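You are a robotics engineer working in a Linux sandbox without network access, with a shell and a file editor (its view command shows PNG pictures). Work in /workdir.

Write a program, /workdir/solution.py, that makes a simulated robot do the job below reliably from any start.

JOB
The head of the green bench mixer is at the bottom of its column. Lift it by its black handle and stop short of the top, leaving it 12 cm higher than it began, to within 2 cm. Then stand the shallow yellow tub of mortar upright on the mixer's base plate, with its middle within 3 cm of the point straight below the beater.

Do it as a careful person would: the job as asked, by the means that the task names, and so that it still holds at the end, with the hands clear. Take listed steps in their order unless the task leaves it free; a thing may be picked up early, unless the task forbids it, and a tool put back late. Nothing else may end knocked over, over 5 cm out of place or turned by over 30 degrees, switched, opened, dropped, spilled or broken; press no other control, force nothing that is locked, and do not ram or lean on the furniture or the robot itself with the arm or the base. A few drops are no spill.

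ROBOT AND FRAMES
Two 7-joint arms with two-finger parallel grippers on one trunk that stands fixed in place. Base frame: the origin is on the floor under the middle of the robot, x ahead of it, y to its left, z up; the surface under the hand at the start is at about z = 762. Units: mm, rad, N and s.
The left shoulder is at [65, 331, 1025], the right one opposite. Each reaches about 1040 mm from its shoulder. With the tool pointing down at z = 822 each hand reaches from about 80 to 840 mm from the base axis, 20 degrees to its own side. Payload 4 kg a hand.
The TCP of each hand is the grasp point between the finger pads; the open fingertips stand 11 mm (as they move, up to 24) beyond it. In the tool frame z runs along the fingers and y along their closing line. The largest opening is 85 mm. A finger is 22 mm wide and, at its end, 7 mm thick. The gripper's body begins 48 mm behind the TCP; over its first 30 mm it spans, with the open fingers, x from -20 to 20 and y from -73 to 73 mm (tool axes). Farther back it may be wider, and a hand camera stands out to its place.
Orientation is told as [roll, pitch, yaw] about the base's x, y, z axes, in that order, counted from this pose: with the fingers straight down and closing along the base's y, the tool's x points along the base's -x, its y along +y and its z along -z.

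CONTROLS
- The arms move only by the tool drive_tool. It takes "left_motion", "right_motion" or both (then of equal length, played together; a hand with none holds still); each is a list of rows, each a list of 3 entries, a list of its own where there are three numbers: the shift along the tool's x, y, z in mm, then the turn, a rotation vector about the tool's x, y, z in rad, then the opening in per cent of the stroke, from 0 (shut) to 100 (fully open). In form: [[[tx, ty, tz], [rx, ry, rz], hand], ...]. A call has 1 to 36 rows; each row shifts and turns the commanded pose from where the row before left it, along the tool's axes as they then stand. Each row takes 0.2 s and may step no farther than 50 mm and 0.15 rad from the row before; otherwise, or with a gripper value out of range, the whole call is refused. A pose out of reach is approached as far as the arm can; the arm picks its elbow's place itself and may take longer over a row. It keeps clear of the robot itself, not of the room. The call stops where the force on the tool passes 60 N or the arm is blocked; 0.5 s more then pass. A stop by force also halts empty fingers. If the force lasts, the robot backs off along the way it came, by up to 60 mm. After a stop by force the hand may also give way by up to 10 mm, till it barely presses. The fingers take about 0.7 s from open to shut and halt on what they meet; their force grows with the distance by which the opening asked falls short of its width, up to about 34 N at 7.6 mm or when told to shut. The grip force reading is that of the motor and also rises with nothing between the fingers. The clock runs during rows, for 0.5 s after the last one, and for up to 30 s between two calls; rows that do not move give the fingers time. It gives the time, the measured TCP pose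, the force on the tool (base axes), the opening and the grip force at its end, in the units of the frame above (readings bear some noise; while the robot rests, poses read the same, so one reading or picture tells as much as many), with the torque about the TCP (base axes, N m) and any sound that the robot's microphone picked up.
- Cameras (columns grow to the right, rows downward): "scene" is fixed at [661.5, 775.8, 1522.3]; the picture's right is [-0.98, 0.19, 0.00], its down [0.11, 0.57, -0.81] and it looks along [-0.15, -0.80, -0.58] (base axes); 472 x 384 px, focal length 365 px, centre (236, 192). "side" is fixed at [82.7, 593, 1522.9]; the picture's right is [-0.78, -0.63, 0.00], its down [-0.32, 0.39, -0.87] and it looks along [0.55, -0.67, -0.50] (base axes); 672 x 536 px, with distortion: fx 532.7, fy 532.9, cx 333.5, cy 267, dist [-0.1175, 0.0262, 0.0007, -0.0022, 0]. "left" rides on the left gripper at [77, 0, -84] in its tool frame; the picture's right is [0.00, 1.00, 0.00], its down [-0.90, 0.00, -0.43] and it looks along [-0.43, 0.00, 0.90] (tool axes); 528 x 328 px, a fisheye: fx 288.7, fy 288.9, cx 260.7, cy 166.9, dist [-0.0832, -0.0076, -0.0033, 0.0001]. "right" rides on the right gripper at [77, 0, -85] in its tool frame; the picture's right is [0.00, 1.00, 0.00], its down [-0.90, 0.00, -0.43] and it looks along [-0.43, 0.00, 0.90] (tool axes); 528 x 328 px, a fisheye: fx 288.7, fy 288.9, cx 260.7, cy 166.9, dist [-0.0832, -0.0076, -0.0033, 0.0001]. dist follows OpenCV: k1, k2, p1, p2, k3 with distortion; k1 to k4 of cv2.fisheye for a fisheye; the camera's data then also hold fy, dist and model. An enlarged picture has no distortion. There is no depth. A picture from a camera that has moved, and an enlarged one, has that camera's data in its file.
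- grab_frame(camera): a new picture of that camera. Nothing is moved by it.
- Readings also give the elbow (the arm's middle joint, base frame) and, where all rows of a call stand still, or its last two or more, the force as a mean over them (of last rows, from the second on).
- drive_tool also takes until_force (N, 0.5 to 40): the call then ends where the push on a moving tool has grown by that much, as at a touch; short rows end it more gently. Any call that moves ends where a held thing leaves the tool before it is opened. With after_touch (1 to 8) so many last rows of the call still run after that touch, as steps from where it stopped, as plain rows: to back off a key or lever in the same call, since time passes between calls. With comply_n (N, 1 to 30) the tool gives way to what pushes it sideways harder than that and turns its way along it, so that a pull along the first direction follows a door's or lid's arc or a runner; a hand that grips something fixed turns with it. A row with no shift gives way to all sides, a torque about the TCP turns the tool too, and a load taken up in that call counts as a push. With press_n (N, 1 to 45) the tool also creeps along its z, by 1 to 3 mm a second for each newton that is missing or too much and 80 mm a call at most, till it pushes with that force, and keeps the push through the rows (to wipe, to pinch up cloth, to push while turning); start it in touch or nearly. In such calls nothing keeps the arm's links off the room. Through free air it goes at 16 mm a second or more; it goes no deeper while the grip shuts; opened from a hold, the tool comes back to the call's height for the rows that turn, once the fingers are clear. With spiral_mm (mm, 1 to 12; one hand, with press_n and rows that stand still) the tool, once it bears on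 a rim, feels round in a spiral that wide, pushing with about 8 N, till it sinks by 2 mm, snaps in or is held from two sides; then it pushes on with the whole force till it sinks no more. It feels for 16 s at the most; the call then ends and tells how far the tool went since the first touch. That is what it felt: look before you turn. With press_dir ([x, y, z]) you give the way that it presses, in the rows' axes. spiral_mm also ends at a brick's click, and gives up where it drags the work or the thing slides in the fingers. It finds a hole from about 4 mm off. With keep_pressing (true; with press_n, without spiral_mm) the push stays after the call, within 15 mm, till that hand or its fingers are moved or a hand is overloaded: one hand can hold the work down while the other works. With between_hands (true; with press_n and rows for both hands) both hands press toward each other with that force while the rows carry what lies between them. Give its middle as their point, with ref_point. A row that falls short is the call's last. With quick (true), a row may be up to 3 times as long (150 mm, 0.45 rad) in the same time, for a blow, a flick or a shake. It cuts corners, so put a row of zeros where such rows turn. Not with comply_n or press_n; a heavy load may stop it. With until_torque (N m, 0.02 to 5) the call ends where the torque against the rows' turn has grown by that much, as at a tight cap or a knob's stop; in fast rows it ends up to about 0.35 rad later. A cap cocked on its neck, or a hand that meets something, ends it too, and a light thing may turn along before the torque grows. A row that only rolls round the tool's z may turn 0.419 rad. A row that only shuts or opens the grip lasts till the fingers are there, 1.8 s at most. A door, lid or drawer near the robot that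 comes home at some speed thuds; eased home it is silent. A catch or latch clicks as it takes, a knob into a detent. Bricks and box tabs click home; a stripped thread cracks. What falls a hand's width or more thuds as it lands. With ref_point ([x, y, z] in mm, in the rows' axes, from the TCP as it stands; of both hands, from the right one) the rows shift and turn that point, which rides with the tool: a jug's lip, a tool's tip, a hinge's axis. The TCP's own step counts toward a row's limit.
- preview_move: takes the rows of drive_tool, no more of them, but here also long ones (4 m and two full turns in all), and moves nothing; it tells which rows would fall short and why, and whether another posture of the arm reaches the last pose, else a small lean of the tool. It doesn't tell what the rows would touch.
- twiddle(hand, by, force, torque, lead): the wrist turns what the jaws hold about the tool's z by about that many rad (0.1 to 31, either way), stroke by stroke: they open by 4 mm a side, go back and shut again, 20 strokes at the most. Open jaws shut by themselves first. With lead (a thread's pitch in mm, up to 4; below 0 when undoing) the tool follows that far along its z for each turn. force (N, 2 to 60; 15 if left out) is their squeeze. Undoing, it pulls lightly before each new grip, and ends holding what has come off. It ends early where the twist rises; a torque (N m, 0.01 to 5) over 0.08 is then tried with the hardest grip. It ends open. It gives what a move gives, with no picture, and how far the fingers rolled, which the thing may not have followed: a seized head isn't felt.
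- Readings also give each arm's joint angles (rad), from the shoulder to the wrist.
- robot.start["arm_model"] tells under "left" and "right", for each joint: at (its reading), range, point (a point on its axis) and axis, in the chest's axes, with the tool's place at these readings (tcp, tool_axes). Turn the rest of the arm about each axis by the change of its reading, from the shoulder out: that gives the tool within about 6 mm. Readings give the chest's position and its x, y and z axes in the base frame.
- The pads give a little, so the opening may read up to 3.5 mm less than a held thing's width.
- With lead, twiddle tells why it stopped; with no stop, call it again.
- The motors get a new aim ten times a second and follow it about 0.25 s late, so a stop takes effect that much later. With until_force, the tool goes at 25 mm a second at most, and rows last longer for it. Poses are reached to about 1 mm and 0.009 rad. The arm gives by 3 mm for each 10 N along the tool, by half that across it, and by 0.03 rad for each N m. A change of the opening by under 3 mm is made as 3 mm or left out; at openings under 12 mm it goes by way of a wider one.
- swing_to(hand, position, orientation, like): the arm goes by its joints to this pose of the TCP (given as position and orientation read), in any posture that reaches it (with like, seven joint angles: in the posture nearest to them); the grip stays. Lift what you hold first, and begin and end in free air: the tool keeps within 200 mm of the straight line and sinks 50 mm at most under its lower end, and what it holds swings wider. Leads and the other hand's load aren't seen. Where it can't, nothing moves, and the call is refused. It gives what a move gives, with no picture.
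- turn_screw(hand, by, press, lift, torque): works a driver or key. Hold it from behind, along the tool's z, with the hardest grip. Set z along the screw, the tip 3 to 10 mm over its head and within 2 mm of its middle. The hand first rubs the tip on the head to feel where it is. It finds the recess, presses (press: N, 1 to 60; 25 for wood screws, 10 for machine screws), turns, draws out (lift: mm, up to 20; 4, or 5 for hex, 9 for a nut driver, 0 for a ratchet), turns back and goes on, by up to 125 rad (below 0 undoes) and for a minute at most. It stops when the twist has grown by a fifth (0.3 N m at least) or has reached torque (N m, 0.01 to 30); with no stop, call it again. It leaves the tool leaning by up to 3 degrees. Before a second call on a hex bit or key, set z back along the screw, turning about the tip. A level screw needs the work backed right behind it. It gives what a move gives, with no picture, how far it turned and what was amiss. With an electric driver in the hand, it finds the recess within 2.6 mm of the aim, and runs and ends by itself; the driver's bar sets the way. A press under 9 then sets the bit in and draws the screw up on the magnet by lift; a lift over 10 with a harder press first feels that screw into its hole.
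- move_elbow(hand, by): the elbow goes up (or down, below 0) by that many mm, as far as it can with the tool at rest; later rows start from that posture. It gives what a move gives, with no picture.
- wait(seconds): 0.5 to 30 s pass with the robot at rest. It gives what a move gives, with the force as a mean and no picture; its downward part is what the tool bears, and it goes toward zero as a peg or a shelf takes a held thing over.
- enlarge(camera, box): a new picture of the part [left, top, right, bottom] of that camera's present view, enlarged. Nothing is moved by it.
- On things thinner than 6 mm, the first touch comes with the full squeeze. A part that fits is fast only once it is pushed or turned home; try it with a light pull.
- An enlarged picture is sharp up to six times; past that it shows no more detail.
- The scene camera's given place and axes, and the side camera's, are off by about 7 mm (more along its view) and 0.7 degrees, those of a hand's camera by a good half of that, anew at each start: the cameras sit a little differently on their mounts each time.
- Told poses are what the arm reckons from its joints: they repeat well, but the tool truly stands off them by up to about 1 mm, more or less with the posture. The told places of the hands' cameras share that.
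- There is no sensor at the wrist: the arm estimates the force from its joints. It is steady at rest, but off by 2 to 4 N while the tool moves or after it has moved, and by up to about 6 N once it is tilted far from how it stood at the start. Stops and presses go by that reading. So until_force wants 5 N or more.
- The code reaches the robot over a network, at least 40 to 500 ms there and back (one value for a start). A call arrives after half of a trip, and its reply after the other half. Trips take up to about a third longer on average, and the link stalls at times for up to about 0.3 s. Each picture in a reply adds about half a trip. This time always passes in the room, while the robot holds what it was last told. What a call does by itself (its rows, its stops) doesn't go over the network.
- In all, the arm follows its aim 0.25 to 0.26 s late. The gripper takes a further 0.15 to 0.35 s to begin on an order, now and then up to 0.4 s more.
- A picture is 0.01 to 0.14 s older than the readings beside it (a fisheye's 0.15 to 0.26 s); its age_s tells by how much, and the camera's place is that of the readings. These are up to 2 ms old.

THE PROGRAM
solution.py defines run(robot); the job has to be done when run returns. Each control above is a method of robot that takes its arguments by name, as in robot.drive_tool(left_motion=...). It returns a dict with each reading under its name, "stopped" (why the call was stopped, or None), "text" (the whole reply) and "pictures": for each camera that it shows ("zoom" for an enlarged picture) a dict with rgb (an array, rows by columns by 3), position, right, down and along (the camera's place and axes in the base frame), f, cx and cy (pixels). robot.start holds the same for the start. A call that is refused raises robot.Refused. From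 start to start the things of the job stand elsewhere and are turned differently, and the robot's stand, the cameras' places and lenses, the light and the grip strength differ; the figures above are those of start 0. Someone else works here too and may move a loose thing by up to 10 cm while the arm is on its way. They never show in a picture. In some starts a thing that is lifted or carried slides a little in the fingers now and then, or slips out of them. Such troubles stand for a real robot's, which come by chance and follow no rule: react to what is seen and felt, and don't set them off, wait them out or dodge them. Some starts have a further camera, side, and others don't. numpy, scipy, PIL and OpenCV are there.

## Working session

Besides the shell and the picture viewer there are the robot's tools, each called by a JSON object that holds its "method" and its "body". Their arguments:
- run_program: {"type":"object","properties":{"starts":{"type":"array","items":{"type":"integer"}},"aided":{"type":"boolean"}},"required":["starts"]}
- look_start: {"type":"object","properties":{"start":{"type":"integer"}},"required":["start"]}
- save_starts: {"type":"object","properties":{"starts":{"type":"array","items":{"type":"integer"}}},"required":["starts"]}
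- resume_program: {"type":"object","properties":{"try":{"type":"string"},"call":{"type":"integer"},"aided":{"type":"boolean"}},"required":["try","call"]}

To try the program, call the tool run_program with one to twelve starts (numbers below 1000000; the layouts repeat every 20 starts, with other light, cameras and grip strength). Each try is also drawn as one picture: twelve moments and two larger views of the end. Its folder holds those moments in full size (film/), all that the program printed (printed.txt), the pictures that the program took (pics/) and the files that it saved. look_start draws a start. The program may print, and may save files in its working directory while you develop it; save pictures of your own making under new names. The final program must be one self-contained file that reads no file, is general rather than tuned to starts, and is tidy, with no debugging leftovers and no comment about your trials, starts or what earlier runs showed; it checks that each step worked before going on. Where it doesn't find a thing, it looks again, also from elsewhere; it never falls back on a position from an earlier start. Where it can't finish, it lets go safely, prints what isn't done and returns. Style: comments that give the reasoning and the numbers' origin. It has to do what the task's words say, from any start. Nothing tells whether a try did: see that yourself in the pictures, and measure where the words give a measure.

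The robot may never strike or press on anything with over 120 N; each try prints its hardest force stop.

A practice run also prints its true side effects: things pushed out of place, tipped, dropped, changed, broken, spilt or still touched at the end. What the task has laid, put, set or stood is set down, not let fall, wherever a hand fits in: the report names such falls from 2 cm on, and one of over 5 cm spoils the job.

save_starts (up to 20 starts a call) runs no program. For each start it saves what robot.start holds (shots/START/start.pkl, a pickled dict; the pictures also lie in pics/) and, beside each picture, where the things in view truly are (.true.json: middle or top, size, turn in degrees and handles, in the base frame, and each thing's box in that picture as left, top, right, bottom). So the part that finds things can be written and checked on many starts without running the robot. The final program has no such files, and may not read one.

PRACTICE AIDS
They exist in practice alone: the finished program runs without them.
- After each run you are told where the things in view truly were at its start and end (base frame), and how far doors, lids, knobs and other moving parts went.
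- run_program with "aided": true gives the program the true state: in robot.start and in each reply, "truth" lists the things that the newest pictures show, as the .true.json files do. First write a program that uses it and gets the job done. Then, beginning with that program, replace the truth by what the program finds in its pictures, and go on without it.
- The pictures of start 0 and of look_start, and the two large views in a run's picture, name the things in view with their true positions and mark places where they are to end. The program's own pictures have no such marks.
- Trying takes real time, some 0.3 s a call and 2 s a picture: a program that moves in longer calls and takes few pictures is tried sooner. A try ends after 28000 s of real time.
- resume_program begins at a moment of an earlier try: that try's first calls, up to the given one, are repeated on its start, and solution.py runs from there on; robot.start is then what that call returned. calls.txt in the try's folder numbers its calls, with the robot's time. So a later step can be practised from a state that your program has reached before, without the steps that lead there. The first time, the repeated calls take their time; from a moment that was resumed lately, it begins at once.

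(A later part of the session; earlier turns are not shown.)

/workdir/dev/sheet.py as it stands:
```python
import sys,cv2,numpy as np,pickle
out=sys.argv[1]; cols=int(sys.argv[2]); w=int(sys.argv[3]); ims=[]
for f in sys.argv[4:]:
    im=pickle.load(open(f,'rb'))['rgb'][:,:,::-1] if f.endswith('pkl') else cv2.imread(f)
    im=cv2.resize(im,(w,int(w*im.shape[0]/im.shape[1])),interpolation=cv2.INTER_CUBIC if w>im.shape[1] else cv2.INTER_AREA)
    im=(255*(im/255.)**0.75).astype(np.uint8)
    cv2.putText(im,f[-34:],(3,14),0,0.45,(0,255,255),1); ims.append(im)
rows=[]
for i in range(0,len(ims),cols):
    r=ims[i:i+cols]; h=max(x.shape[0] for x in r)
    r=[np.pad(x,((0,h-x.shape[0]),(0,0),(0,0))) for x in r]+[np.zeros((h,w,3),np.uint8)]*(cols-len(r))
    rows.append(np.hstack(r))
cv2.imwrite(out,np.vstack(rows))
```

{"method": "run_program", "body": {"starts": [1000,2301,3442,4563,5684,6705,7826,8947,10068,21189,32210,43331]}}

```text
start 1000: the program ran to its end; ended at 89 s after 71 calls; force stops 0; side effects: none; picture: runs/022_start1000/film.png
truly, at the start (base frame, mm): mixer head middle [845.0, 221.0, 1061.0], slid to 0.0 (shut 0.0, open 170.0); mortar tub middle [650.0, 34.0, 797.0], turned -178.0 degrees; mixer's base plate top [790.0, 220.0, 784.0], turned -90.0 degrees; measuring jug middle [380.0, -180.0, 834.0], turned -70.0 degrees; patched panel middle [410.0, -447.0, 769.0], turned -90.0 degrees; skimmed sample panel middle [595.0, -200.0, 769.0], turned -90.0 degrees
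truly, at the end (base frame, mm): mixer head middle [845.0, 221.0, 1179.0], slid to 118.1 (shut 0.0, open 170.0); mortar tub middle [787.0, 222.0, 819.0], turned -163.0 degrees; mixer's base plate top [790.0, 220.0, 784.0], turned -90.0 degrees; beater middle [790.0, 220.0, 1039.0], turned to 0.0 degrees (shut 0.0, open 360.0); measuring jug middle [380.0, -180.0, 834.0], turned -70.0 degrees; patched panel middle [410.0, -447.0, 769.0], turned -90.0 degrees; skimmed sample panel middle [595.0, -200.0, 769.0], turned -90.0 degrees; bench scale middle [420.0, 250.0, 771.0], turned -90.0 degrees
truly, parts that move: mixer head slides from 0 (shut) to 170 (open) mm: 0 at the start, 0 to 118.1 on the way, 118.1 at the end; beater turns from 0 (shut) to 360 (open) degrees: 0 at the start, 0 to 0 on the way, 0 at the end; mixer switch turns from -8 (shut) to 8 (open) degrees: -8 at the start, -8 to -8 on the way, -8 at the end; bench scale tare button slides from 0 (shut) to 2 (open) mm: -0 at the start, -0 to -0 on the way, -0 at the end; dial turns from 0 (shut) to 355 (open) degrees: 0 at the start, 0 to 0 on the way, 0 at the end; fan heater heat dial turns from 0 (shut) to 120 (open) degrees: 0 at the start, 0 to 0 on the way, 0 at the end; sanding drawer slides from 0 (shut) to 330 (open) mm: 0 at the start, 0 to 0 on the way, 0 at the end
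Done: the head is 118 mm up, and the tub stands 7 mm from the point below the beater.

start 2301: the program ran to its end; ended at 108 s after 76 calls; force stops 0; side effects: none; picture: runs/022_start2301/film.png
truly, at the start (base frame, mm): mixer head middle [895.0, 220.0, 1061.0], slid to 0.0 (shut 0.0, open 170.0); mortar tub middle [834.0, 24.0, 797.0], turned 26.0 degrees; mixer's base plate top [840.0, 220.0, 784.0], turned -90.0 degrees; measuring jug middle [430.0, -180.0, 834.0], turned -70.0 degrees
truly, at the end (base frame, mm): mixer head middle [895.0, 220.0, 1181.0], slid to 119.5 (shut 0.0, open 170.0); mortar tub middle [835.0, 222.0, 819.0], turned 45.0 degrees; mixer's base plate top [840.0, 220.0, 784.0], turned -90.0 degrees; beater middle [840.0, 220.0, 1041.0], turned to 0.0 degrees (shut 0.0, open 360.0); bench scale middle [470.0, 250.0, 771.0], turned -90.0 degrees
truly, parts that move: mixer head slides from 0 (shut) to 170 (open) mm: 0 at the start, 0 to 119.5 on the way, 119.5 at the end; beater turns from 0 (shut) to 360 (open) degrees: 0 at the start, 0 to 0 on the way, 0 at the end; bench scale tare button slides from 0 (shut) to 2 (open) mm: -0 at the start, -0 to -0 on the way, -0 at the end; mixer switch turns from -8 (shut) to 8 (open) degrees: -8 at the start, -8 to -8 on the way, -8 at the end; dial turns from 0 (shut) to 355 (open) degrees: 0 at the start, 0 to 0 on the way, 0 at the end; fan heater heat dial turns from 0 (shut) to 120 (open) degrees: 0 at the start, 0 to 0 on the way, 0 at the end; sanding drawer slides from 0 (shut) to 330 (open) mm: 0 at the start, 0 to 0 on the way, 0 at the end
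Done: the head is 120 mm up, and the tub stands 5 mm from the point below the beater.

start 3442: the program ran to its end; ended at 121 s after 75 calls; force stops 0; side effects: none; picture: runs/022_start3442/film.png
truly, at the start (base frame, mm): mixer head middle [895.0, 221.0, 1061.0], slid to 0.0 (shut 0.0, open 170.0); mortar tub middle [811.0, 23.0, 797.0], turned 161.0 degrees; mixer's base plate top [840.0, 220.0, 784.0], turned -90.0 degrees; measuring jug middle [430.0, -180.0, 834.0], turned -70.0 degrees
truly, at the end (base frame, mm): mixer head middle [895.0, 221.0, 1180.0], slid to 118.4 (shut 0.0, open 170.0); mortar tub middle [836.0, 219.0, 819.0], turned -172.0 degrees; mixer's base plate top [840.0, 220.0, 784.0], turned -90.0 degrees; beater middle [840.0, 220.0, 1039.0], turned to 0.0 degrees (shut 0.0, open 360.0); bench scale middle [470.0, 250.0, 771.0], turned -90.0 degrees
truly, parts that move: mixer head slides from 0 (shut) to 170 (open) mm: 0 at the start, 0 to 118.4 on the way, 118.4 at the end; beater turns from 0 (shut) to 360 (open) degrees: 0 at the start, 0 to 0 on the way, 0 at the end; mixer switch turns from -8 (shut) to 8 (open) degrees: -8 at the start, -8 to -8 on the way, -8 at the end; bench scale tare button slides from 0 (shut) to 2 (open) mm: -0 at the start, -0 to -0 on the way, -0 at the end; dial turns from 0 (shut) to 355 (open) degrees: 0 at the start, 0 to 0 on the way, 0 at the end; fan heater heat dial turns from 0 (shut) to 120 (open) degrees: 0 at the start, 0 to 0 on the way, 0 at the end; sanding drawer slides from 0 (shut) to 330 (open) mm: 0 at the start, 0 to 0 on the way, 0 at the end
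Done: the head is 119 mm up, and the tub stands 7 mm from the point below the beater.

start 4563: the program ran to its end; ended at 93 s after 72 calls; force stops 0; side effects: none; picture: runs/022_start4563/film.png
truly, at the start (base frame, mm): mixer head middle [795.0, 220.0, 1061.0], slid to 0.0 (shut 0.0, open 170.0); mortar tub middle [651.0, 36.0, 797.0], turned 94.0 degrees; mixer's base plate top [740.0, 220.0, 784.0], turned -90.0 degrees; measuring jug middle [330.0, -180.0, 834.0], turned -70.0 degrees
truly, at the end (base frame, mm): mixer head middle [795.0, 220.0, 1180.0], slid to 118.7 (shut 0.0, open 170.0); mortar tub middle [736.0, 223.0, 819.0], turned 123.0 degrees; mixer's base plate top [740.0, 220.0, 784.0], turned -90.0 degrees; beater middle [740.0, 220.0, 1040.0], turned to 0.0 degrees (shut 0.0, open 360.0); bench scale middle [370.0, 250.0, 771.0], turned -90.0 degrees
truly, parts that move: mixer head slides from 0 (shut) to 170 (open) mm: 0 at the start, 0 to 118.7 on the way, 118.7 at the end; beater turns from 0 (shut) to 360 (open) degrees: 0 at the start, 0 to 0 on the way, 0 at the end; mixer switch turns from -8 (shut) to 8 (open) degrees: -8 at the start, -8 to -8 on the way, -8 at the end; bench scale tare button slides from 0 (shut) to 2 (open) mm: -0 at the start, -0 to -0 on the way, -0 at the end; dial turns from 0 (shut) to 355 (open) degrees: 0 at the start, 0 to 0 on the way, 0 at the end; fan heater heat dial turns from 0 (shut) to 120 (open) degrees: 0 at the start, 0 to 0 on the way, 0 at the end; sanding drawer slides from 0 (shut) to 330 (open) mm: 0 at the start, 0 to 0 on the way, 0 at the end
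Done: the head is 119 mm up, and the tub stands 7 mm from the point below the beater.

start 5684: the program ran to its end; ended at 93 s after 72 calls; force stops 0; side effects: none; picture: runs/022_start5684/film.png
truly, at the start (base frame, mm): mixer head middle [845.0, 221.0, 1061.0], slid to 0.0 (shut 0.0, open 170.0); mortar tub middle [683.0, 31.0, 797.0], turned 94.0 degrees; mixer's base plate top [790.0, 220.0, 784.0], turned -90.0 degrees; measuring jug middle [380.0, -180.0, 834.0], turned -70.0 degrees; patched panel middle [410.0, -447.0, 769.0], turned -90.0 degrees; skimmed sample panel middle [595.0, -200.0, 769.0], turned -90.0 degrees
truly, at the end (base frame, mm): mixer head middle [845.0, 221.0, 1182.0], slid to 121.1 (shut 0.0, open 170.0); mortar tub middle [783.0, 220.0, 819.0], turned 122.0 degrees; mixer's base plate top [790.0, 220.0, 784.0], turned -90.0 degrees; beater middle [790.0, 220.0, 1042.0], turned to 0.0 degrees (shut 0.0, open 360.0); measuring jug middle [380.0, -180.0, 834.0], turned -70.0 degrees; patched panel middle [410.0, -447.0, 769.0], turned -90.0 degrees; bench scale middle [420.0, 250.0, 771.0], turned -90.0 degrees; skimmed sample panel middle [595.0, -200.0, 769.0], turned -90.0 degrees
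truly, parts that move: mixer head slides from 0 (shut) to 170 (open) mm: 0 at the start, 0 to 121.1 on the way, 121.1 at the end; beater turns from 0 (shut) to 360 (open) degrees: 0 at the start, 0 to 0 on the way, 0 at the end; mixer switch turns from -8 (shut) to 8 (open) degrees: -8 at the start, -8 to -8 on the way, -8 at the end; bench scale tare button slides from 0 (shut) to 2 (open) mm: -0 at the start, -0 to -0 on the way, -0 at the end; dial turns from 0 (shut) to 355 (open) degrees: 0 at the start, 0 to 0 on the way, 0 at the end; fan heater heat dial turns from 0 (shut) to 120 (open) degrees: 0 at the start, 0 to 0 on the way, 0 at the end; sanding drawer slides from 0 (shut) to 330 (open) mm: 0 at the start, 0 to 0 on the way, 0 at the end
Done: the head is 121 mm up, and the tub stands 9 mm from the point below the beater.

start 6705: the program ran to its end; ended at 91 s after 71 calls; force stops 0; side effects: none; picture: runs/022_start6705/film.png
truly, at the start (base frame, mm): mixer head middle [895.0, 221.0, 1061.0], slid to 0.0 (shut 0.0, open 170.0); mortar tub middle [714.0, 25.0, 797.0], turned 107.0 degrees; mixer's base plate top [840.0, 220.0, 784.0], turned -90.0 degrees; measuring jug middle [430.0, -180.0, 834.0], turned -70.0 degrees; patched panel middle [460.0, -447.0, 769.0], turned -90.0 degrees
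truly, at the end (base frame, mm): mixer head middle [895.0, 221.0, 1180.0], slid to 119.1 (shut 0.0, open 170.0); mortar tub middle [840.0, 220.0, 819.0], turned 116.0 degrees; mixer's base plate top [840.0, 220.0, 784.0], turned -90.0 degrees; beater middle [840.0, 220.0, 1040.0], turned to 0.0 degrees (shut 0.0, open 360.0); measuring jug middle [430.0, -180.0, 834.0], turned -70.0 degrees; patched panel middle [460.0, -447.0, 769.0], turned -90.0 degrees; bench scale middle [470.0, 250.0, 771.0], turned -90.0 degrees
truly, parts that move: mixer head slides from 0 (shut) to 170 (open) mm: 0 at the start, 0 to 119.1 on the way, 119.1 at the end; beater turns from 0 (shut) to 360 (open) degrees: 0 at the start, 0 to 0 on the way, 0 at the end; mixer switch turns from -8 (shut) to 8 (open) degrees: -8 at the start, -8 to -8 on the way, -8 at the end; bench scale tare button slides from 0 (shut) to 2 (open) mm: -0 at the start, -0 to -0 on the way, -0 at the end; dial turns from 0 (shut) to 355 (open) degrees: 0 at the start, 0 to 0 on the way, 0 at the end; fan heater heat dial turns from 0 (shut) to 120 (open) degrees: 0 at the start, 0 to 0 on the way, 0 at the end; sanding drawer slides from 0 (shut) to 330 (open) mm: 0 at the start, 0 to 0 on the way, 0 at the end
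Done: the head is 119 mm up, and the tub stands 2 mm from the point below the beater.

start 7826: the program ran to its end; ended at 133 s after 94 calls; force stops 0; side effects: none; picture: runs/022_start7826/film.png
truly, at the start (base frame, mm): mixer head middle [895.0, 271.0, 1061.0], slid to 0.0 (shut 0.0, open 170.0); mortar tub middle [625.0, 122.0, 797.0], turned 4.0 degrees; mixer's base plate top [840.0, 270.0, 784.0], turned -90.0 degrees; measuring jug middle [430.0, -130.0, 834.0], turned -70.0 degrees; patched panel middle [460.0, -397.0, 769.0], turned -90.0 degrees
truly, at the end (base frame, mm): mixer head middle [895.0, 271.0, 1181.0], slid to 120.0 (shut 0.0, open 170.0); mortar tub middle [837.0, 269.0, 819.0], turned 24.0 degrees; mixer's base plate top [840.0, 270.0, 784.0], turned -90.0 degrees; beater middle [840.0, 270.0, 1041.0], turned to 0.0 degrees (shut 0.0, open 360.0); measuring jug middle [430.0, -130.0, 834.0], turned -70.0 degrees; patched panel middle [460.0, -397.0, 769.0], turned -90.0 degrees; bench scale middle [470.0, 300.0, 771.0], turned -90.0 degrees
truly, parts that move: mixer head slides from 0 (shut) to 170 (open) mm: 0 at the start, 0 to 120 on the way, 120 at the end; beater turns from 0 (shut) to 360 (open) degrees: 0 at the start, 0 to 0 on the way, 0 at the end; mixer switch turns from -8 (shut) to 8 (open) degrees: -8 at the start, -8 to -8 on the way, -8 at the end; bench scale tare button slides from 0 (shut) to 2 (open) mm: -0 at the start, -0 to -0 on the way, -0 at the end; dial turns from 0 (shut) to 355 (open) degrees: 0 at the start, 0 to 0 on the way, 0 at the end; sanding drawer slides from 0 (shut) to 330 (open) mm: 0 at the start, 0 to 0 on the way, 0 at the end
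Done: the head is 120 mm up, and the tub stands 4 mm from the point below the beater.

start 8947: the program ran to its end; ended at 101 s after 76 calls; force stops 0; side effects: none; picture: runs/022_start8947/film.png
truly, at the start (base frame, mm): mixer head middle [895.0, 220.0, 1061.0], slid to 0.0 (shut 0.0, open 170.0); mortar tub middle [667.0, 23.0, 797.0], turned 128.0 degrees; mixer's base plate top [840.0, 220.0, 784.0], turned -90.0 degrees; measuring jug middle [430.0, -180.0, 834.0], turned -70.0 degrees
truly, at the end (base frame, mm): mixer head middle [895.0, 220.0, 1181.0], slid to 119.5 (shut 0.0, open 170.0); mortar tub middle [837.0, 221.0, 819.0], turned 157.0 degrees; mixer's base plate top [840.0, 220.0, 784.0], turned -90.0 degrees; beater middle [840.0, 220.0, 1041.0], turned to 0.0 degrees (shut 0.0, open 360.0); bench scale middle [470.0, 250.0, 771.0], turned -90.0 degrees
truly, parts that move: mixer head slides from 0 (shut) to 170 (open) mm: 0 at the start, 0 to 119.6 on the way, 119.5 at the end; beater turns from 0 (shut) to 360 (open) degrees: 0 at the start, 0 to 0 on the way, 0 at the end; mixer switch turns from -8 (shut) to 8 (open) degrees: -8 at the start, -8 to -8 on the way, -8 at the end; bench scale tare button slides from 0 (shut) to 2 (open) mm: -0 at the start, -0 to -0 on the way, -0 at the end; dial turns from 0 (shut) to 355 (open) degrees: 0 at the start, 0 to 0 on the way, 0 at the end; sanding drawer slides from 0 (shut) to 330 (open) mm: 0 at the start, 0 to 0 on the way, 0 at the end; fan heater heat dial turns from 0 (shut) to 120 (open) degrees: 0 at the start, 0 to 0 on the way, 0 at the end
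Done: the head is 120 mm up, and the tub stands 5 mm from the point below the beater.

start 10068: the program ran to its end; ended at 118 s after 72 calls; force stops 0; side effects: none; picture: runs/022_start10068/film.png
truly, at the start (base frame, mm): mixer head middle [845.0, 220.0, 1061.0], slid to 0.0 (shut 0.0, open 170.0); mortar tub middle [646.0, 34.0, 797.0], turned 90.0 degrees; mixer's base plate top [790.0, 220.0, 784.0], turned -90.0 degrees; measuring jug middle [380.0, -180.0, 834.0], turned -70.0 degrees
truly, at the end (base frame, mm): mixer head middle [845.0, 220.0, 1180.0], slid to 118.7 (shut 0.0, open 170.0); mortar tub middle [786.0, 216.0, 819.0], turned 119.0 degrees; mixer's base plate top [790.0, 220.0, 784.0], turned -90.0 degrees; beater middle [790.0, 220.0, 1040.0], turned to 0.0 degrees (shut 0.0, open 360.0); bench scale middle [420.0, 250.0, 771.0], turned -90.0 degrees
truly, parts that move: mixer head slides from 0 (shut) to 170 (open) mm: 0 at the start, 0 to 118.7 on the way, 118.7 at the end; beater turns from 0 (shut) to 360 (open) degrees: 0 at the start, 0 to 0 on the way, 0 at the end; mixer switch turns from -8 (shut) to 8 (open) degrees: -8 at the start, -8 to -8 on the way, -8 at the end; bench scale tare button slides from 0 (shut) to 2 (open) mm: -0 at the start, -0 to -0 on the way, -0 at the end; dial turns from 0 (shut) to 355 (open) degrees: 0 at the start, 0 to 0 on the way, 0 at the end; fan heater heat dial turns from 0 (shut) to 120 (open) degrees: 0 at the start, 0 to 0 on the way, 0 at the end; sanding drawer slides from 0 (shut) to 330 (open) mm: 0 at the start, 0 to 0 on the way, 0 at the end
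Done: the head is 119 mm up, and the tub stands 6 mm from the point below the beater.

start 21189: the program ran to its end; ended at 103 s after 72 calls; force stops 0; side effects: none; picture: runs/022_start21189/film.png
truly, at the start (base frame, mm): mixer head middle [845.0, 220.0, 1061.0], slid to 0.0 (shut 0.0, open 170.0); mortar tub middle [725.0, 20.0, 797.0], turned 158.0 degrees; mixer's base plate top [790.0, 220.0, 784.0], turned -90.0 degrees; measuring jug middle [380.0, -180.0, 834.0], turned -70.0 degrees
truly, at the end (base frame, mm): mixer head middle [845.0, 220.0, 1179.0], slid to 118.1 (shut 0.0, open 170.0); mortar tub middle [783.0, 223.0, 819.0], turned -171.0 degrees; mixer's base plate top [790.0, 220.0, 784.0], turned -90.0 degrees; beater middle [790.0, 220.0, 1039.0], turned to 0.0 degrees (shut 0.0, open 360.0); bench scale middle [420.0, 250.0, 771.0], turned -90.0 degrees
truly, parts that move: mixer head slides from 0 (shut) to 170 (open) mm: 0 at the start, 0 to 118.1 on the way, 118.1 at the end; beater turns from 0 (shut) to 360 (open) degrees: 0 at the start, 0 to 0 on the way, 0 at the end; mixer switch turns from -8 (shut) to 8 (open) degrees: -8 at the start, -8 to -8 on the way, -8 at the end; bench scale tare button slides from 0 (shut) to 2 (open) mm: -0 at the start, -0 to -0 on the way, -0 at the end; dial turns from 0 (shut) to 355 (open) degrees: 0 at the start, 0 to 0 on the way, 0 at the end; fan heater heat dial turns from 0 (shut) to 120 (open) degrees: 0 at the start, 0 to 0 on the way, 0 at the end; sanding drawer slides from 0 (shut) to 330 (open) mm: 0 at the start, 0 to 0 on the way, 0 at the end
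Done: the head is 118 mm up, and the tub stands 9 mm from the point below the beater.

start 32210: the program ran to its end; ended at 101 s after 72 calls; force stops 0; side effects: none; picture: runs/022_start32210/film.png
truly, at the start (base frame, mm): mixer head middle [795.0, 271.0, 1061.0], slid to 0.0 (shut 0.0, open 170.0); mortar tub middle [617.0, 66.0, 797.0], turned -165.0 degrees; mixer's base plate top [740.0, 270.0, 784.0], turned -90.0 degrees; patched panel middle [360.0, -397.0, 769.0], turned -90.0 degrees; measuring jug middle [330.0, -130.0, 834.0], turned -70.0 degrees; brick middle [625.0, -345.0, 794.0], turned 0.0 degrees; fan heater heat dial middle [770.0, -215.0, 996.0], turned to 0.0 degrees (shut 0.0, open 120.0); skimmed sample panel middle [545.0, -150.0, 769.0], turned -90.0 degrees
truly, at the end (base frame, mm): mixer head middle [795.0, 271.0, 1181.0], slid to 120.1 (shut 0.0, open 170.0); mortar tub middle [734.0, 272.0, 819.0], turned -156.0 degrees; mixer's base plate top [740.0, 270.0, 784.0], turned -90.0 degrees; beater middle [740.0, 270.0, 1041.0], turned to 0.0 degrees (shut 0.0, open 360.0); patched panel middle [360.0, -397.0, 769.0], turned -90.0 degrees; measuring jug middle [330.0, -130.0, 834.0], turned -70.0 degrees; brick middle [625.0, -345.0, 794.0], turned 0.0 degrees; fan heater heat dial middle [770.0, -215.0, 996.0], turned to 0.0 degrees (shut 0.0, open 120.0); skimmed sample panel middle [545.0, -150.0, 769.0], turned -90.0 degrees; bench scale middle [370.0, 300.0, 771.0], turned -90.0 degrees
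truly, parts that move: mixer head slides from 0 (shut) to 170 (open) mm: 0 at the start, 0 to 120.1 on the way, 120.1 at the end; fan heater heat dial turns from 0 (shut) to 120 (open) degrees: 0 at the start, 0 to 0 on the way, 0 at the end; beater turns from 0 (shut) to 360 (open) degrees: 0 at the start, 0 to 0 on the way, 0 at the end; bench scale tare button slides from 0 (shut) to 2 (open) mm: -0 at the start, -0 to -0 on the way, -0 at the end; mixer switch turns from -8 (shut) to 8 (open) degrees: -8 at the start, -8 to -8 on the way, -8 at the end; dial turns from 0 (shut) to 355 (open) degrees: 0 at the start, 0 to 0 on the way, 0 at the end
Done: the head is 120 mm up, and the tub stands 5 mm from the point below the beater.

start 43331: the program ran to its end; ended at 110 s after 73 calls; force stops 0; side effects: none; picture: runs/022_start43331/film.png
truly, at the start (base frame, mm): mixer head middle [845.0, 220.0, 1061.0], slid to 0.0 (shut 0.0, open 170.0); mortar tub middle [662.0, 29.0, 797.0], turned -147.0 degrees; mixer's base plate top [790.0, 220.0, 784.0], turned -90.0 degrees; measuring jug middle [380.0, -180.0, 834.0], turned -70.0 degrees
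truly, at the end (base frame, mm): mixer head middle [845.0, 220.0, 1181.0], slid to 120.0 (shut 0.0, open 170.0); mortar tub middle [783.0, 220.0, 819.0], turned -140.0 degrees; mixer's base plate top [790.0, 220.0, 784.0], turned -90.0 degrees; beater middle [790.0, 220.0, 1041.0], turned to 0.0 degrees (shut 0.0, open 360.0); bench scale middle [420.0, 250.0, 771.0], turned -90.0 degrees
truly, parts that move: mixer head slides from 0 (shut) to 170 (open) mm: 0 at the start, 0 to 120 on the way, 120 at the end; beater turns from 0 (shut) to 360 (open) degrees: 0 at the start, 0 to 0 on the way, 0 at the end; mixer switch turns from -8 (shut) to 8 (open) degrees: -8 at the start, -8 to -8 on the way, -8 at the end; bench scale tare button slides from 0 (shut) to 2 (open) mm: -0 at the start, -0 to -0 on the way, -0 at the end; dial turns from 0 (shut) to 355 (open) degrees: 0 at the start, 0 to 0 on the way, 0 at the end; fan heater heat dial turns from 0 (shut) to 120 (open) degrees: 0 at the start, 0 to 0 on the way, 0 at the end; sanding drawer slides from 0 (shut) to 330 (open) mm: 0 at the start, 0 to 0 on the way, 0 at the end
Done: the head is 120 mm up, and the tub stands 7 mm from the point below the beater.
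```

{"method": "run_program", "body": {"starts": [54452,65573,76694,87715,198836,309957,521078,932199]}}

```text
start 54452: the program ran to its end; ended at 124 s after 95 calls; force stops 0; side effects: none; picture: runs/023_start54452/film.png
truly, at the start (base frame, mm): mixer head middle [895.0, 220.0, 1061.0], slid to 0.0 (shut 0.0, open 170.0); mortar tub middle [794.0, 11.0, 797.0], turned 175.0 degrees; mixer's base plate top [840.0, 220.0, 784.0], turned -90.0 degrees; measuring jug middle [430.0, -180.0, 834.0], turned -70.0 degrees
truly, at the end (base frame, mm): mixer head middle [895.0, 220.0, 1181.0], slid to 119.9 (shut 0.0, open 170.0); mortar tub middle [836.0, 220.0, 819.0], turned -175.0 degrees; mixer's base plate top [840.0, 220.0, 784.0], turned -90.0 degrees; beater middle [840.0, 220.0, 1041.0], turned to 0.0 degrees (shut 0.0, open 360.0); bench scale middle [470.0, 250.0, 771.0], turned -90.0 degrees
truly, parts that move: mixer head slides from 0 (shut) to 170 (open) mm: 0 at the start, 0 to 119.9 on the way, 119.9 at the end; beater turns from 0 (shut) to 360 (open) degrees: 0 at the start, 0 to 0 on the way, 0 at the end; mixer switch turns from -8 (shut) to 8 (open) degrees: -8 at the start, -8 to -8 on the way, -8 at the end; bench scale tare button slides from 0 (shut) to 2 (open) mm: -0 at the start, -0 to -0 on the way, -0 at the end; dial turns from 0 (shut) to 355 (open) degrees: 0 at the start, 0 to 0 on the way, 0 at the end; fan heater heat dial turns from 0 (shut) to 120 (open) degrees: 0 at the start, 0 to 0 on the way, 0 at the end; sanding drawer slides from 0 (shut) to 330 (open) mm: 0 at the start, 0 to 0 on the way, 0 at the end
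Done: the head is 120 mm up, and the tub stands 5 mm from the point below the beater.

start 65573: the program ran to its end; ended at 107 s after 72 calls; force stops 0; side effects: none; picture: runs/023_start65573/film.png
truly, at the start (base frame, mm): mixer head middle [895.0, 220.0, 1061.0], slid to 0.0 (shut 0.0, open 170.0); mortar tub middle [746.0, 23.0, 797.0], turned -25.0 degrees; mixer's base plate top [840.0, 220.0, 784.0], turned -90.0 degrees; measuring jug middle [430.0, -180.0, 834.0], turned -70.0 degrees
truly, at the end (base frame, mm): mixer head middle [895.0, 220.0, 1180.0], slid to 118.6 (shut 0.0, open 170.0); mortar tub middle [834.0, 222.0, 819.0], turned 5.0 degrees; mixer's base plate top [840.0, 220.0, 784.0], turned -90.0 degrees; beater middle [840.0, 220.0, 1040.0], turned to 0.0 degrees (shut 0.0, open 360.0); bench scale middle [470.0, 250.0, 771.0], turned -90.0 degrees
truly, parts that move: mixer head slides from 0 (shut) to 170 (open) mm: 0 at the start, 0 to 118.6 on the way, 118.6 at the end; beater turns from 0 (shut) to 360 (open) degrees: 0 at the start, 0 to 0 on the way, 0 at the end; mixer switch turns from -8 (shut) to 8 (open) degrees: -8 at the start, -8 to -8 on the way, -8 at the end; bench scale tare button slides from 0 (shut) to 2 (open) mm: -0 at the start, -0 to -0 on the way, -0 at the end; dial turns from 0 (shut) to 355 (open) degrees: 0 at the start, 0 to 0 on the way, 0 at the end; fan heater heat dial turns from 0 (shut) to 120 (open) degrees: 0 at the start, 0 to 0 on the way, 0 at the end; sanding drawer slides from 0 (shut) to 330 (open) mm: 0 at the start, 0 to 0 on the way, 0 at the end
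Done: the head is 119 mm up, and the tub stands 8 mm from the point below the beater.

start 76694: the program ran to its end; ended at 91 s after 74 calls; force stops 0; side effects: none; picture: runs/023_start76694/film.png
truly, at the start (base frame, mm): mixer head middle [795.0, 221.0, 1061.0], slid to 0.0 (shut 0.0, open 170.0); mortar tub middle [575.0, 13.0, 797.0], turned -177.0 degrees; mixer's base plate top [740.0, 220.0, 784.0], turned -90.0 degrees; measuring jug middle [330.0, -180.0, 834.0], turned -70.0 degrees; patched panel middle [360.0, -447.0, 769.0], turned -90.0 degrees; skimmed sample panel middle [545.0, -200.0, 769.0], turned -90.0 degrees; brick middle [625.0, -395.0, 794.0], turned 0.0 degrees; fan heater heat dial middle [770.0, -265.0, 996.0], turned to 0.0 degrees (shut 0.0, open 120.0)
truly, at the end (base frame, mm): mixer head middle [795.0, 221.0, 1181.0], slid to 119.4 (shut 0.0, open 170.0); mortar tub middle [740.0, 222.0, 819.0], turned -141.0 degrees; mixer's base plate top [740.0, 220.0, 784.0], turned -90.0 degrees; beater middle [740.0, 220.0, 1041.0], turned to 0.0 degrees (shut 0.0, open 360.0); measuring jug middle [330.0, -180.0, 834.0], turned -70.0 degrees; patched panel middle [360.0, -447.0, 769.0], turned -90.0 degrees; skimmed sample panel middle [545.0, -200.0, 769.0], turned -90.0 degrees; brick middle [625.0, -395.0, 794.0], turned 0.0 degrees; fan heater heat dial middle [770.0, -265.0, 996.0], turned to 0.0 degrees (shut 0.0, open 120.0); bench scale middle [370.0, 250.0, 771.0], turned -90.0 degrees
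truly, parts that move: mixer head slides from 0 (shut) to 170 (open) mm: 0 at the start, 0 to 119.4 on the way, 119.4 at the end; fan heater heat dial turns from 0 (shut) to 120 (open) degrees: 0 at the start, 0 to 0 on the way, 0 at the end; beater turns from 0 (shut) to 360 (open) degrees: 0 at the start, 0 to 0 on the way, 0 at the end; mixer switch turns from -8 (shut) to 8 (open) degrees: -8 at the start, -8 to -8 on the way, -8 at the end; bench scale tare button slides from 0 (shut) to 2 (open) mm: -0 at the start, -0 to -0 on the way, -0 at the end; dial turns from 0 (shut) to 355 (open) degrees: 0 at the start, 0 to 0 on the way, 0 at the end
Done: the head is 120 mm up, and the tub stands 4 mm from the point below the beater.

start 87715: the program ran to its end; ended at 157 s after 95 calls; force stops 0; side effects: none; picture: runs/023_start87715/film.png
truly, at the start (base frame, mm): mixer head middle [895.0, 221.0, 1061.0], slid to 0.0 (shut 0.0, open 170.0); mortar tub middle [679.0, 26.0, 797.0], turned 28.0 degrees; mixer's base plate top [840.0, 220.0, 784.0], turned -90.0 degrees; measuring jug middle [430.0, -180.0, 834.0], turned -70.0 degrees
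truly, at the end (base frame, mm): mixer head middle [895.0, 221.0, 1180.0], slid to 119.0 (shut 0.0, open 170.0); mortar tub middle [837.0, 217.0, 819.0], turned 76.0 degrees; mixer's base plate top [840.0, 220.0, 784.0], turned -90.0 degrees; beater middle [840.0, 220.0, 1040.0], turned to 0.0 degrees (shut 0.0, open 360.0); bench scale middle [470.0, 250.0, 771.0], turned -90.0 degrees
truly, parts that move: mixer head slides from 0 (shut) to 170 (open) mm: 0 at the start, 0 to 119 on the way, 119 at the end; beater turns from 0 (shut) to 360 (open) degrees: 0 at the start, 0 to 0 on the way, 0 at the end; bench scale tare button slides from 0 (shut) to 2 (open) mm: -0 at the start, -0 to -0 on the way, -0 at the end; mixer switch turns from -8 (shut) to 8 (open) degrees: -8 at the start, -8 to -8 on the way, -8 at the end; dial turns from 0 (shut) to 355 (open) degrees: 0 at the start, 0 to 0 on the way, 0 at the end; fan heater heat dial turns from 0 (shut) to 120 (open) degrees: 0 at the start, 0 to 0 on the way, 0 at the end; sanding drawer slides from 0 (shut) to 330 (open) mm: 0 at the start, 0 to 0 on the way, 0 at the end
Done: the head is 118 mm up, and the tub stands 6 mm from the point below the beater.

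start 198836: the program ran to its end; ended at 104 s after 71 calls; force stops 0; side effects: none; picture: runs/023_start198836/film.png
truly, at the start (base frame, mm): mixer head middle [895.0, 271.0, 1061.0], slid to 0.0 (shut 0.0, open 170.0); mortar tub middle [703.0, 62.0, 797.0], turned 74.0 degrees; mixer's base plate top [840.0, 270.0, 784.0], turned -90.0 degrees; measuring jug middle [430.0, -130.0, 834.0], turned -70.0 degrees; patched panel middle [460.0, -397.0, 769.0], turned -90.0 degrees
truly, at the end (base frame, mm): mixer head middle [895.0, 271.0, 1179.0], slid to 117.6 (shut 0.0, open 170.0); mortar tub middle [835.0, 270.0, 819.0], turned 92.0 degrees; mixer's base plate top [840.0, 270.0, 784.0], turned -90.0 degrees; beater middle [840.0, 270.0, 1039.0], turned to 0.0 degrees (shut 0.0, open 360.0); measuring jug middle [430.0, -130.0, 834.0], turned -70.0 degrees; patched panel middle [460.0, -397.0, 769.0], turned -90.0 degrees; bench scale middle [470.0, 300.0, 771.0], turned -90.0 degrees
truly, parts that move: mixer head slides from 0 (shut) to 170 (open) mm: 0 at the start, 0 to 117.6 on the way, 117.6 at the end; beater turns from 0 (shut) to 360 (open) degrees: 0 at the start, 0 to 0 on the way, 0 at the end; mixer switch turns from -8 (shut) to 8 (open) degrees: -8 at the start, -8 to -8 on the way, -8 at the end; bench scale tare button slides from 0 (shut) to 2 (open) mm: -0 at the start, -0 to -0 on the way, -0 at the end; dial turns from 0 (shut) to 355 (open) degrees: 0 at the start, 0 to 0 on the way, 0 at the end; fan heater heat dial turns from 0 (shut) to 120 (open) degrees: 0 at the start, 0 to 0 on the way, 0 at the end; sanding drawer slides from 0 (shut) to 330 (open) mm: 0 at the start, 0 to 0 on the way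, 0 at the end
Done: the head is 118 mm up, and the tub stands 7 mm from the point below the beater.

start 309957: the program ran to its end; ended at 97 s after 75 calls; force stops 0; side effects: none; picture: runs/023_start309957/film.png
truly, at the start (base frame, mm): mixer head middle [845.0, 221.0, 1061.0], slid to 0.0 (shut 0.0, open 170.0); mortar tub middle [653.0, 1.0, 797.0], turned 6.0 degrees; mixer's base plate top [790.0, 220.0, 784.0], turned -90.0 degrees; measuring jug middle [380.0, -180.0, 834.0], turned -70.0 degrees; patched panel middle [410.0, -447.0, 769.0], turned -90.0 degrees; skimmed sample panel middle [595.0, -200.0, 769.0], turned -90.0 degrees
truly, at the end (base frame, mm): mixer head middle [845.0, 221.0, 1180.0], slid to 118.9 (shut 0.0, open 170.0); mortar tub middle [789.0, 222.0, 819.0], turned 42.0 degrees; mixer's base plate top [790.0, 220.0, 784.0], turned -90.0 degrees; beater middle [790.0, 220.0, 1040.0], turned to 0.0 degrees (shut 0.0, open 360.0); measuring jug middle [380.0, -180.0, 834.0], turned -70.0 degrees; patched panel middle [410.0, -447.0, 769.0], turned -90.0 degrees; skimmed sample panel middle [595.0, -200.0, 769.0], turned -90.0 degrees; bench scale middle [420.0, 250.0, 771.0], turned -90.0 degrees
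truly, parts that move: mixer head slides from 0 (shut) to 170 (open) mm: 0 at the start, 0 to 118.9 on the way, 118.9 at the end; beater turns from 0 (shut) to 360 (open) degrees: 0 at the start, 0 to 0 on the way, 0 at the end; mixer switch turns from -8 (shut) to 8 (open) degrees: -8 at the start, -8 to -8 on the way, -8 at the end; bench scale tare button slides from 0 (shut) to 2 (open) mm: -0 at the start, -0 to -0 on the way, -0 at the end; dial turns from 0 (shut) to 355 (open) degrees: 0 at the start, 0 to 0 on the way, 0 at the end; fan heater heat dial turns from 0 (shut) to 120 (open) degrees: 0 at the start, 0 to 0 on the way, 0 at the end; sanding drawer slides from 0 (shut) to 330 (open) mm: 0 at the start, 0 to 0 on the way, 0 at the end
Done: the head is 119 mm up, and the tub stands 3 mm from the point below the beater.

start 521078: the program ran to its end; ended at 96 s after 71 calls; force stops 0; side effects: none; picture: runs/023_start521078/film.png
truly, at the start (base frame, mm): mixer head middle [845.0, 221.0, 1061.0], slid to 0.0 (shut 0.0, open 170.0); mortar tub middle [621.0, 44.0, 797.0], turned 172.0 degrees; mixer's base plate top [790.0, 220.0, 784.0], turned -90.0 degrees; measuring jug middle [380.0, -180.0, 834.0], turned -70.0 degrees; patched panel middle [410.0, -447.0, 769.0], turned -90.0 degrees; skimmed sample panel middle [595.0, -200.0, 769.0], turned -90.0 degrees
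truly, at the end (base frame, mm): mixer head middle [845.0, 221.0, 1180.0], slid to 119.3 (shut 0.0, open 170.0); mortar tub middle [791.0, 218.0, 819.0], turned -152.0 degrees; mixer's base plate top [790.0, 220.0, 784.0], turned -90.0 degrees; beater middle [790.0, 220.0, 1040.0], turned to 0.0 degrees (shut 0.0, open 360.0); measuring jug middle [380.0, -180.0, 834.0], turned -70.0 degrees; patched panel middle [410.0, -447.0, 769.0], turned -90.0 degrees; skimmed sample panel middle [595.0, -200.0, 769.0], turned -90.0 degrees; bench scale middle [420.0, 250.0, 771.0], turned -90.0 degrees
truly, parts that move: mixer head slides from 0 (shut) to 170 (open) mm: 0 at the start, 0 to 119.3 on the way, 119.3 at the end; beater turns from 0 (shut) to 360 (open) degrees: 0 at the start, 0 to 0 on the way, 0 at the end; mixer switch turns from -8 (shut) to 8 (open) degrees: -8 at the start, -8 to -8 on the way, -8 at the end; bench scale tare button slides from 0 (shut) to 2 (open) mm: -0 at the start, -0 to -0 on the way, -0 at the end; dial turns from 0 (shut) to 355 (open) degrees: 0 at the start, 0 to 0 on the way, 0 at the end; sanding drawer slides from 0 (shut) to 330 (open) mm: 0 at the start, 0 to 0 on the way, 0 at the end; fan heater heat dial turns from 0 (shut) to 120 (open) degrees: 0 at the start, 0 to 0 on the way, 0 at the end
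Done: the head is 119 mm up, and the tub stands 2 mm from the point below the beater.

start 932199: the program ran to its end; ended at 92 s after 72 calls; force stops 0; side effects: none; picture: runs/023_start932199/film.png
truly, at the start (base frame, mm): mixer head middle [845.0, 271.0, 1061.0], slid to 0.0 (shut 0.0, open 170.0); mortar tub middle [582.0, 116.0, 797.0], turned -177.0 degrees; mixer's base plate top [790.0, 270.0, 784.0], turned -90.0 degrees; measuring jug middle [380.0, -130.0, 834.0], turned -70.0 degrees; patched panel middle [410.0, -397.0, 769.0], turned -90.0 degrees
truly, at the end (base frame, mm): mixer head middle [845.0, 271.0, 1181.0], slid to 119.5 (shut 0.0, open 170.0); mortar tub middle [790.0, 268.0, 819.0], turned -150.0 degrees; mixer's base plate top [790.0, 270.0, 784.0], turned -90.0 degrees; beater middle [790.0, 270.0, 1041.0], turned to 0.0 degrees (shut 0.0, open 360.0); measuring jug middle [380.0, -130.0, 834.0], turned -70.0 degrees; patched panel middle [410.0, -397.0, 769.0], turned -90.0 degrees; bench scale middle [420.0, 300.0, 771.0], turned -90.0 degrees
truly, parts that move: mixer head slides from 0 (shut) to 170 (open) mm: 0 at the start, 0 to 119.5 on the way, 119.5 at the end; beater turns from 0 (shut) to 360 (open) degrees: 0 at the start, 0 to 0 on the way, 0 at the end; mixer switch turns from -8 (shut) to 8 (open) degrees: -8 at the start, -8 to -8 on the way, -8 at the end; bench scale tare button slides from 0 (shut) to 2 (open) mm: -0 at the start, -0 to -0 on the way, -0 at the end; dial turns from 0 (shut) to 355 (open) degrees: 0 at the start, 0 to 0 on the way, 0 at the end; sanding drawer slides from 0 (shut) to 330 (open) mm: 0 at the start, 0 to 0 on the way, 0 at the end
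Done: the head is 120 mm up, and the tub stands 3 mm from the point below the beater.
```

```bash
cd /workdir && P=runs/022_start7826/pics; python3 dev/sheet.py tmp/s.png 4 350 $(ls $P/*left.png | tail -n +6)
```

```text
(no output)
```

View /workdir/tmp/s.png

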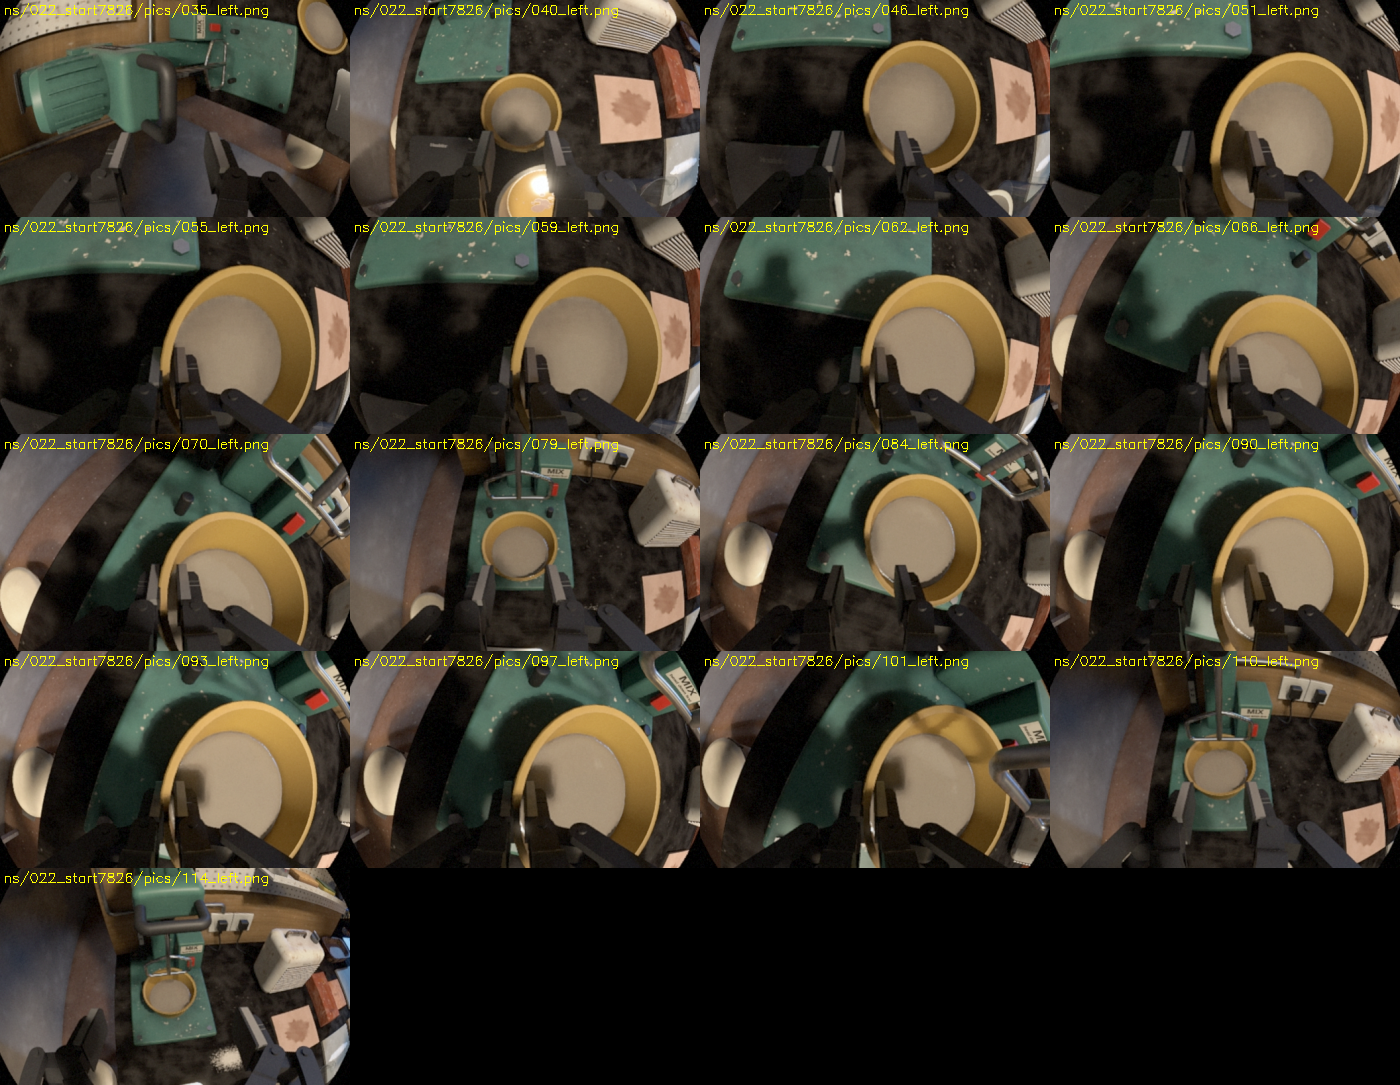

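```bash
cd /workdir && python3 dev/sheet.py tmp/s.png 5 300 $(ls runs/023_start54452/pics/*left.png | tail -n +7 | head -10) $(ls runs/023_start87715/pics/*left.png | tail -n +7 | head -10); cat dev/part1.py dev/part2.py | cmp - solution.py && echo same; grep -n -E 'open\(|pickle|truth|print\(' solution.py; awk 'length>100' solution.py
```

```text
same
878:            print(f"The hand is not clear: {reason}")
886:        print(f"Done: the head is {job.head_height:.0f} mm up, and the tub stands "
891:        print(f"Not done: {' and '.join(s for s, done in steps.items() if not done)} ({reason}).")
```

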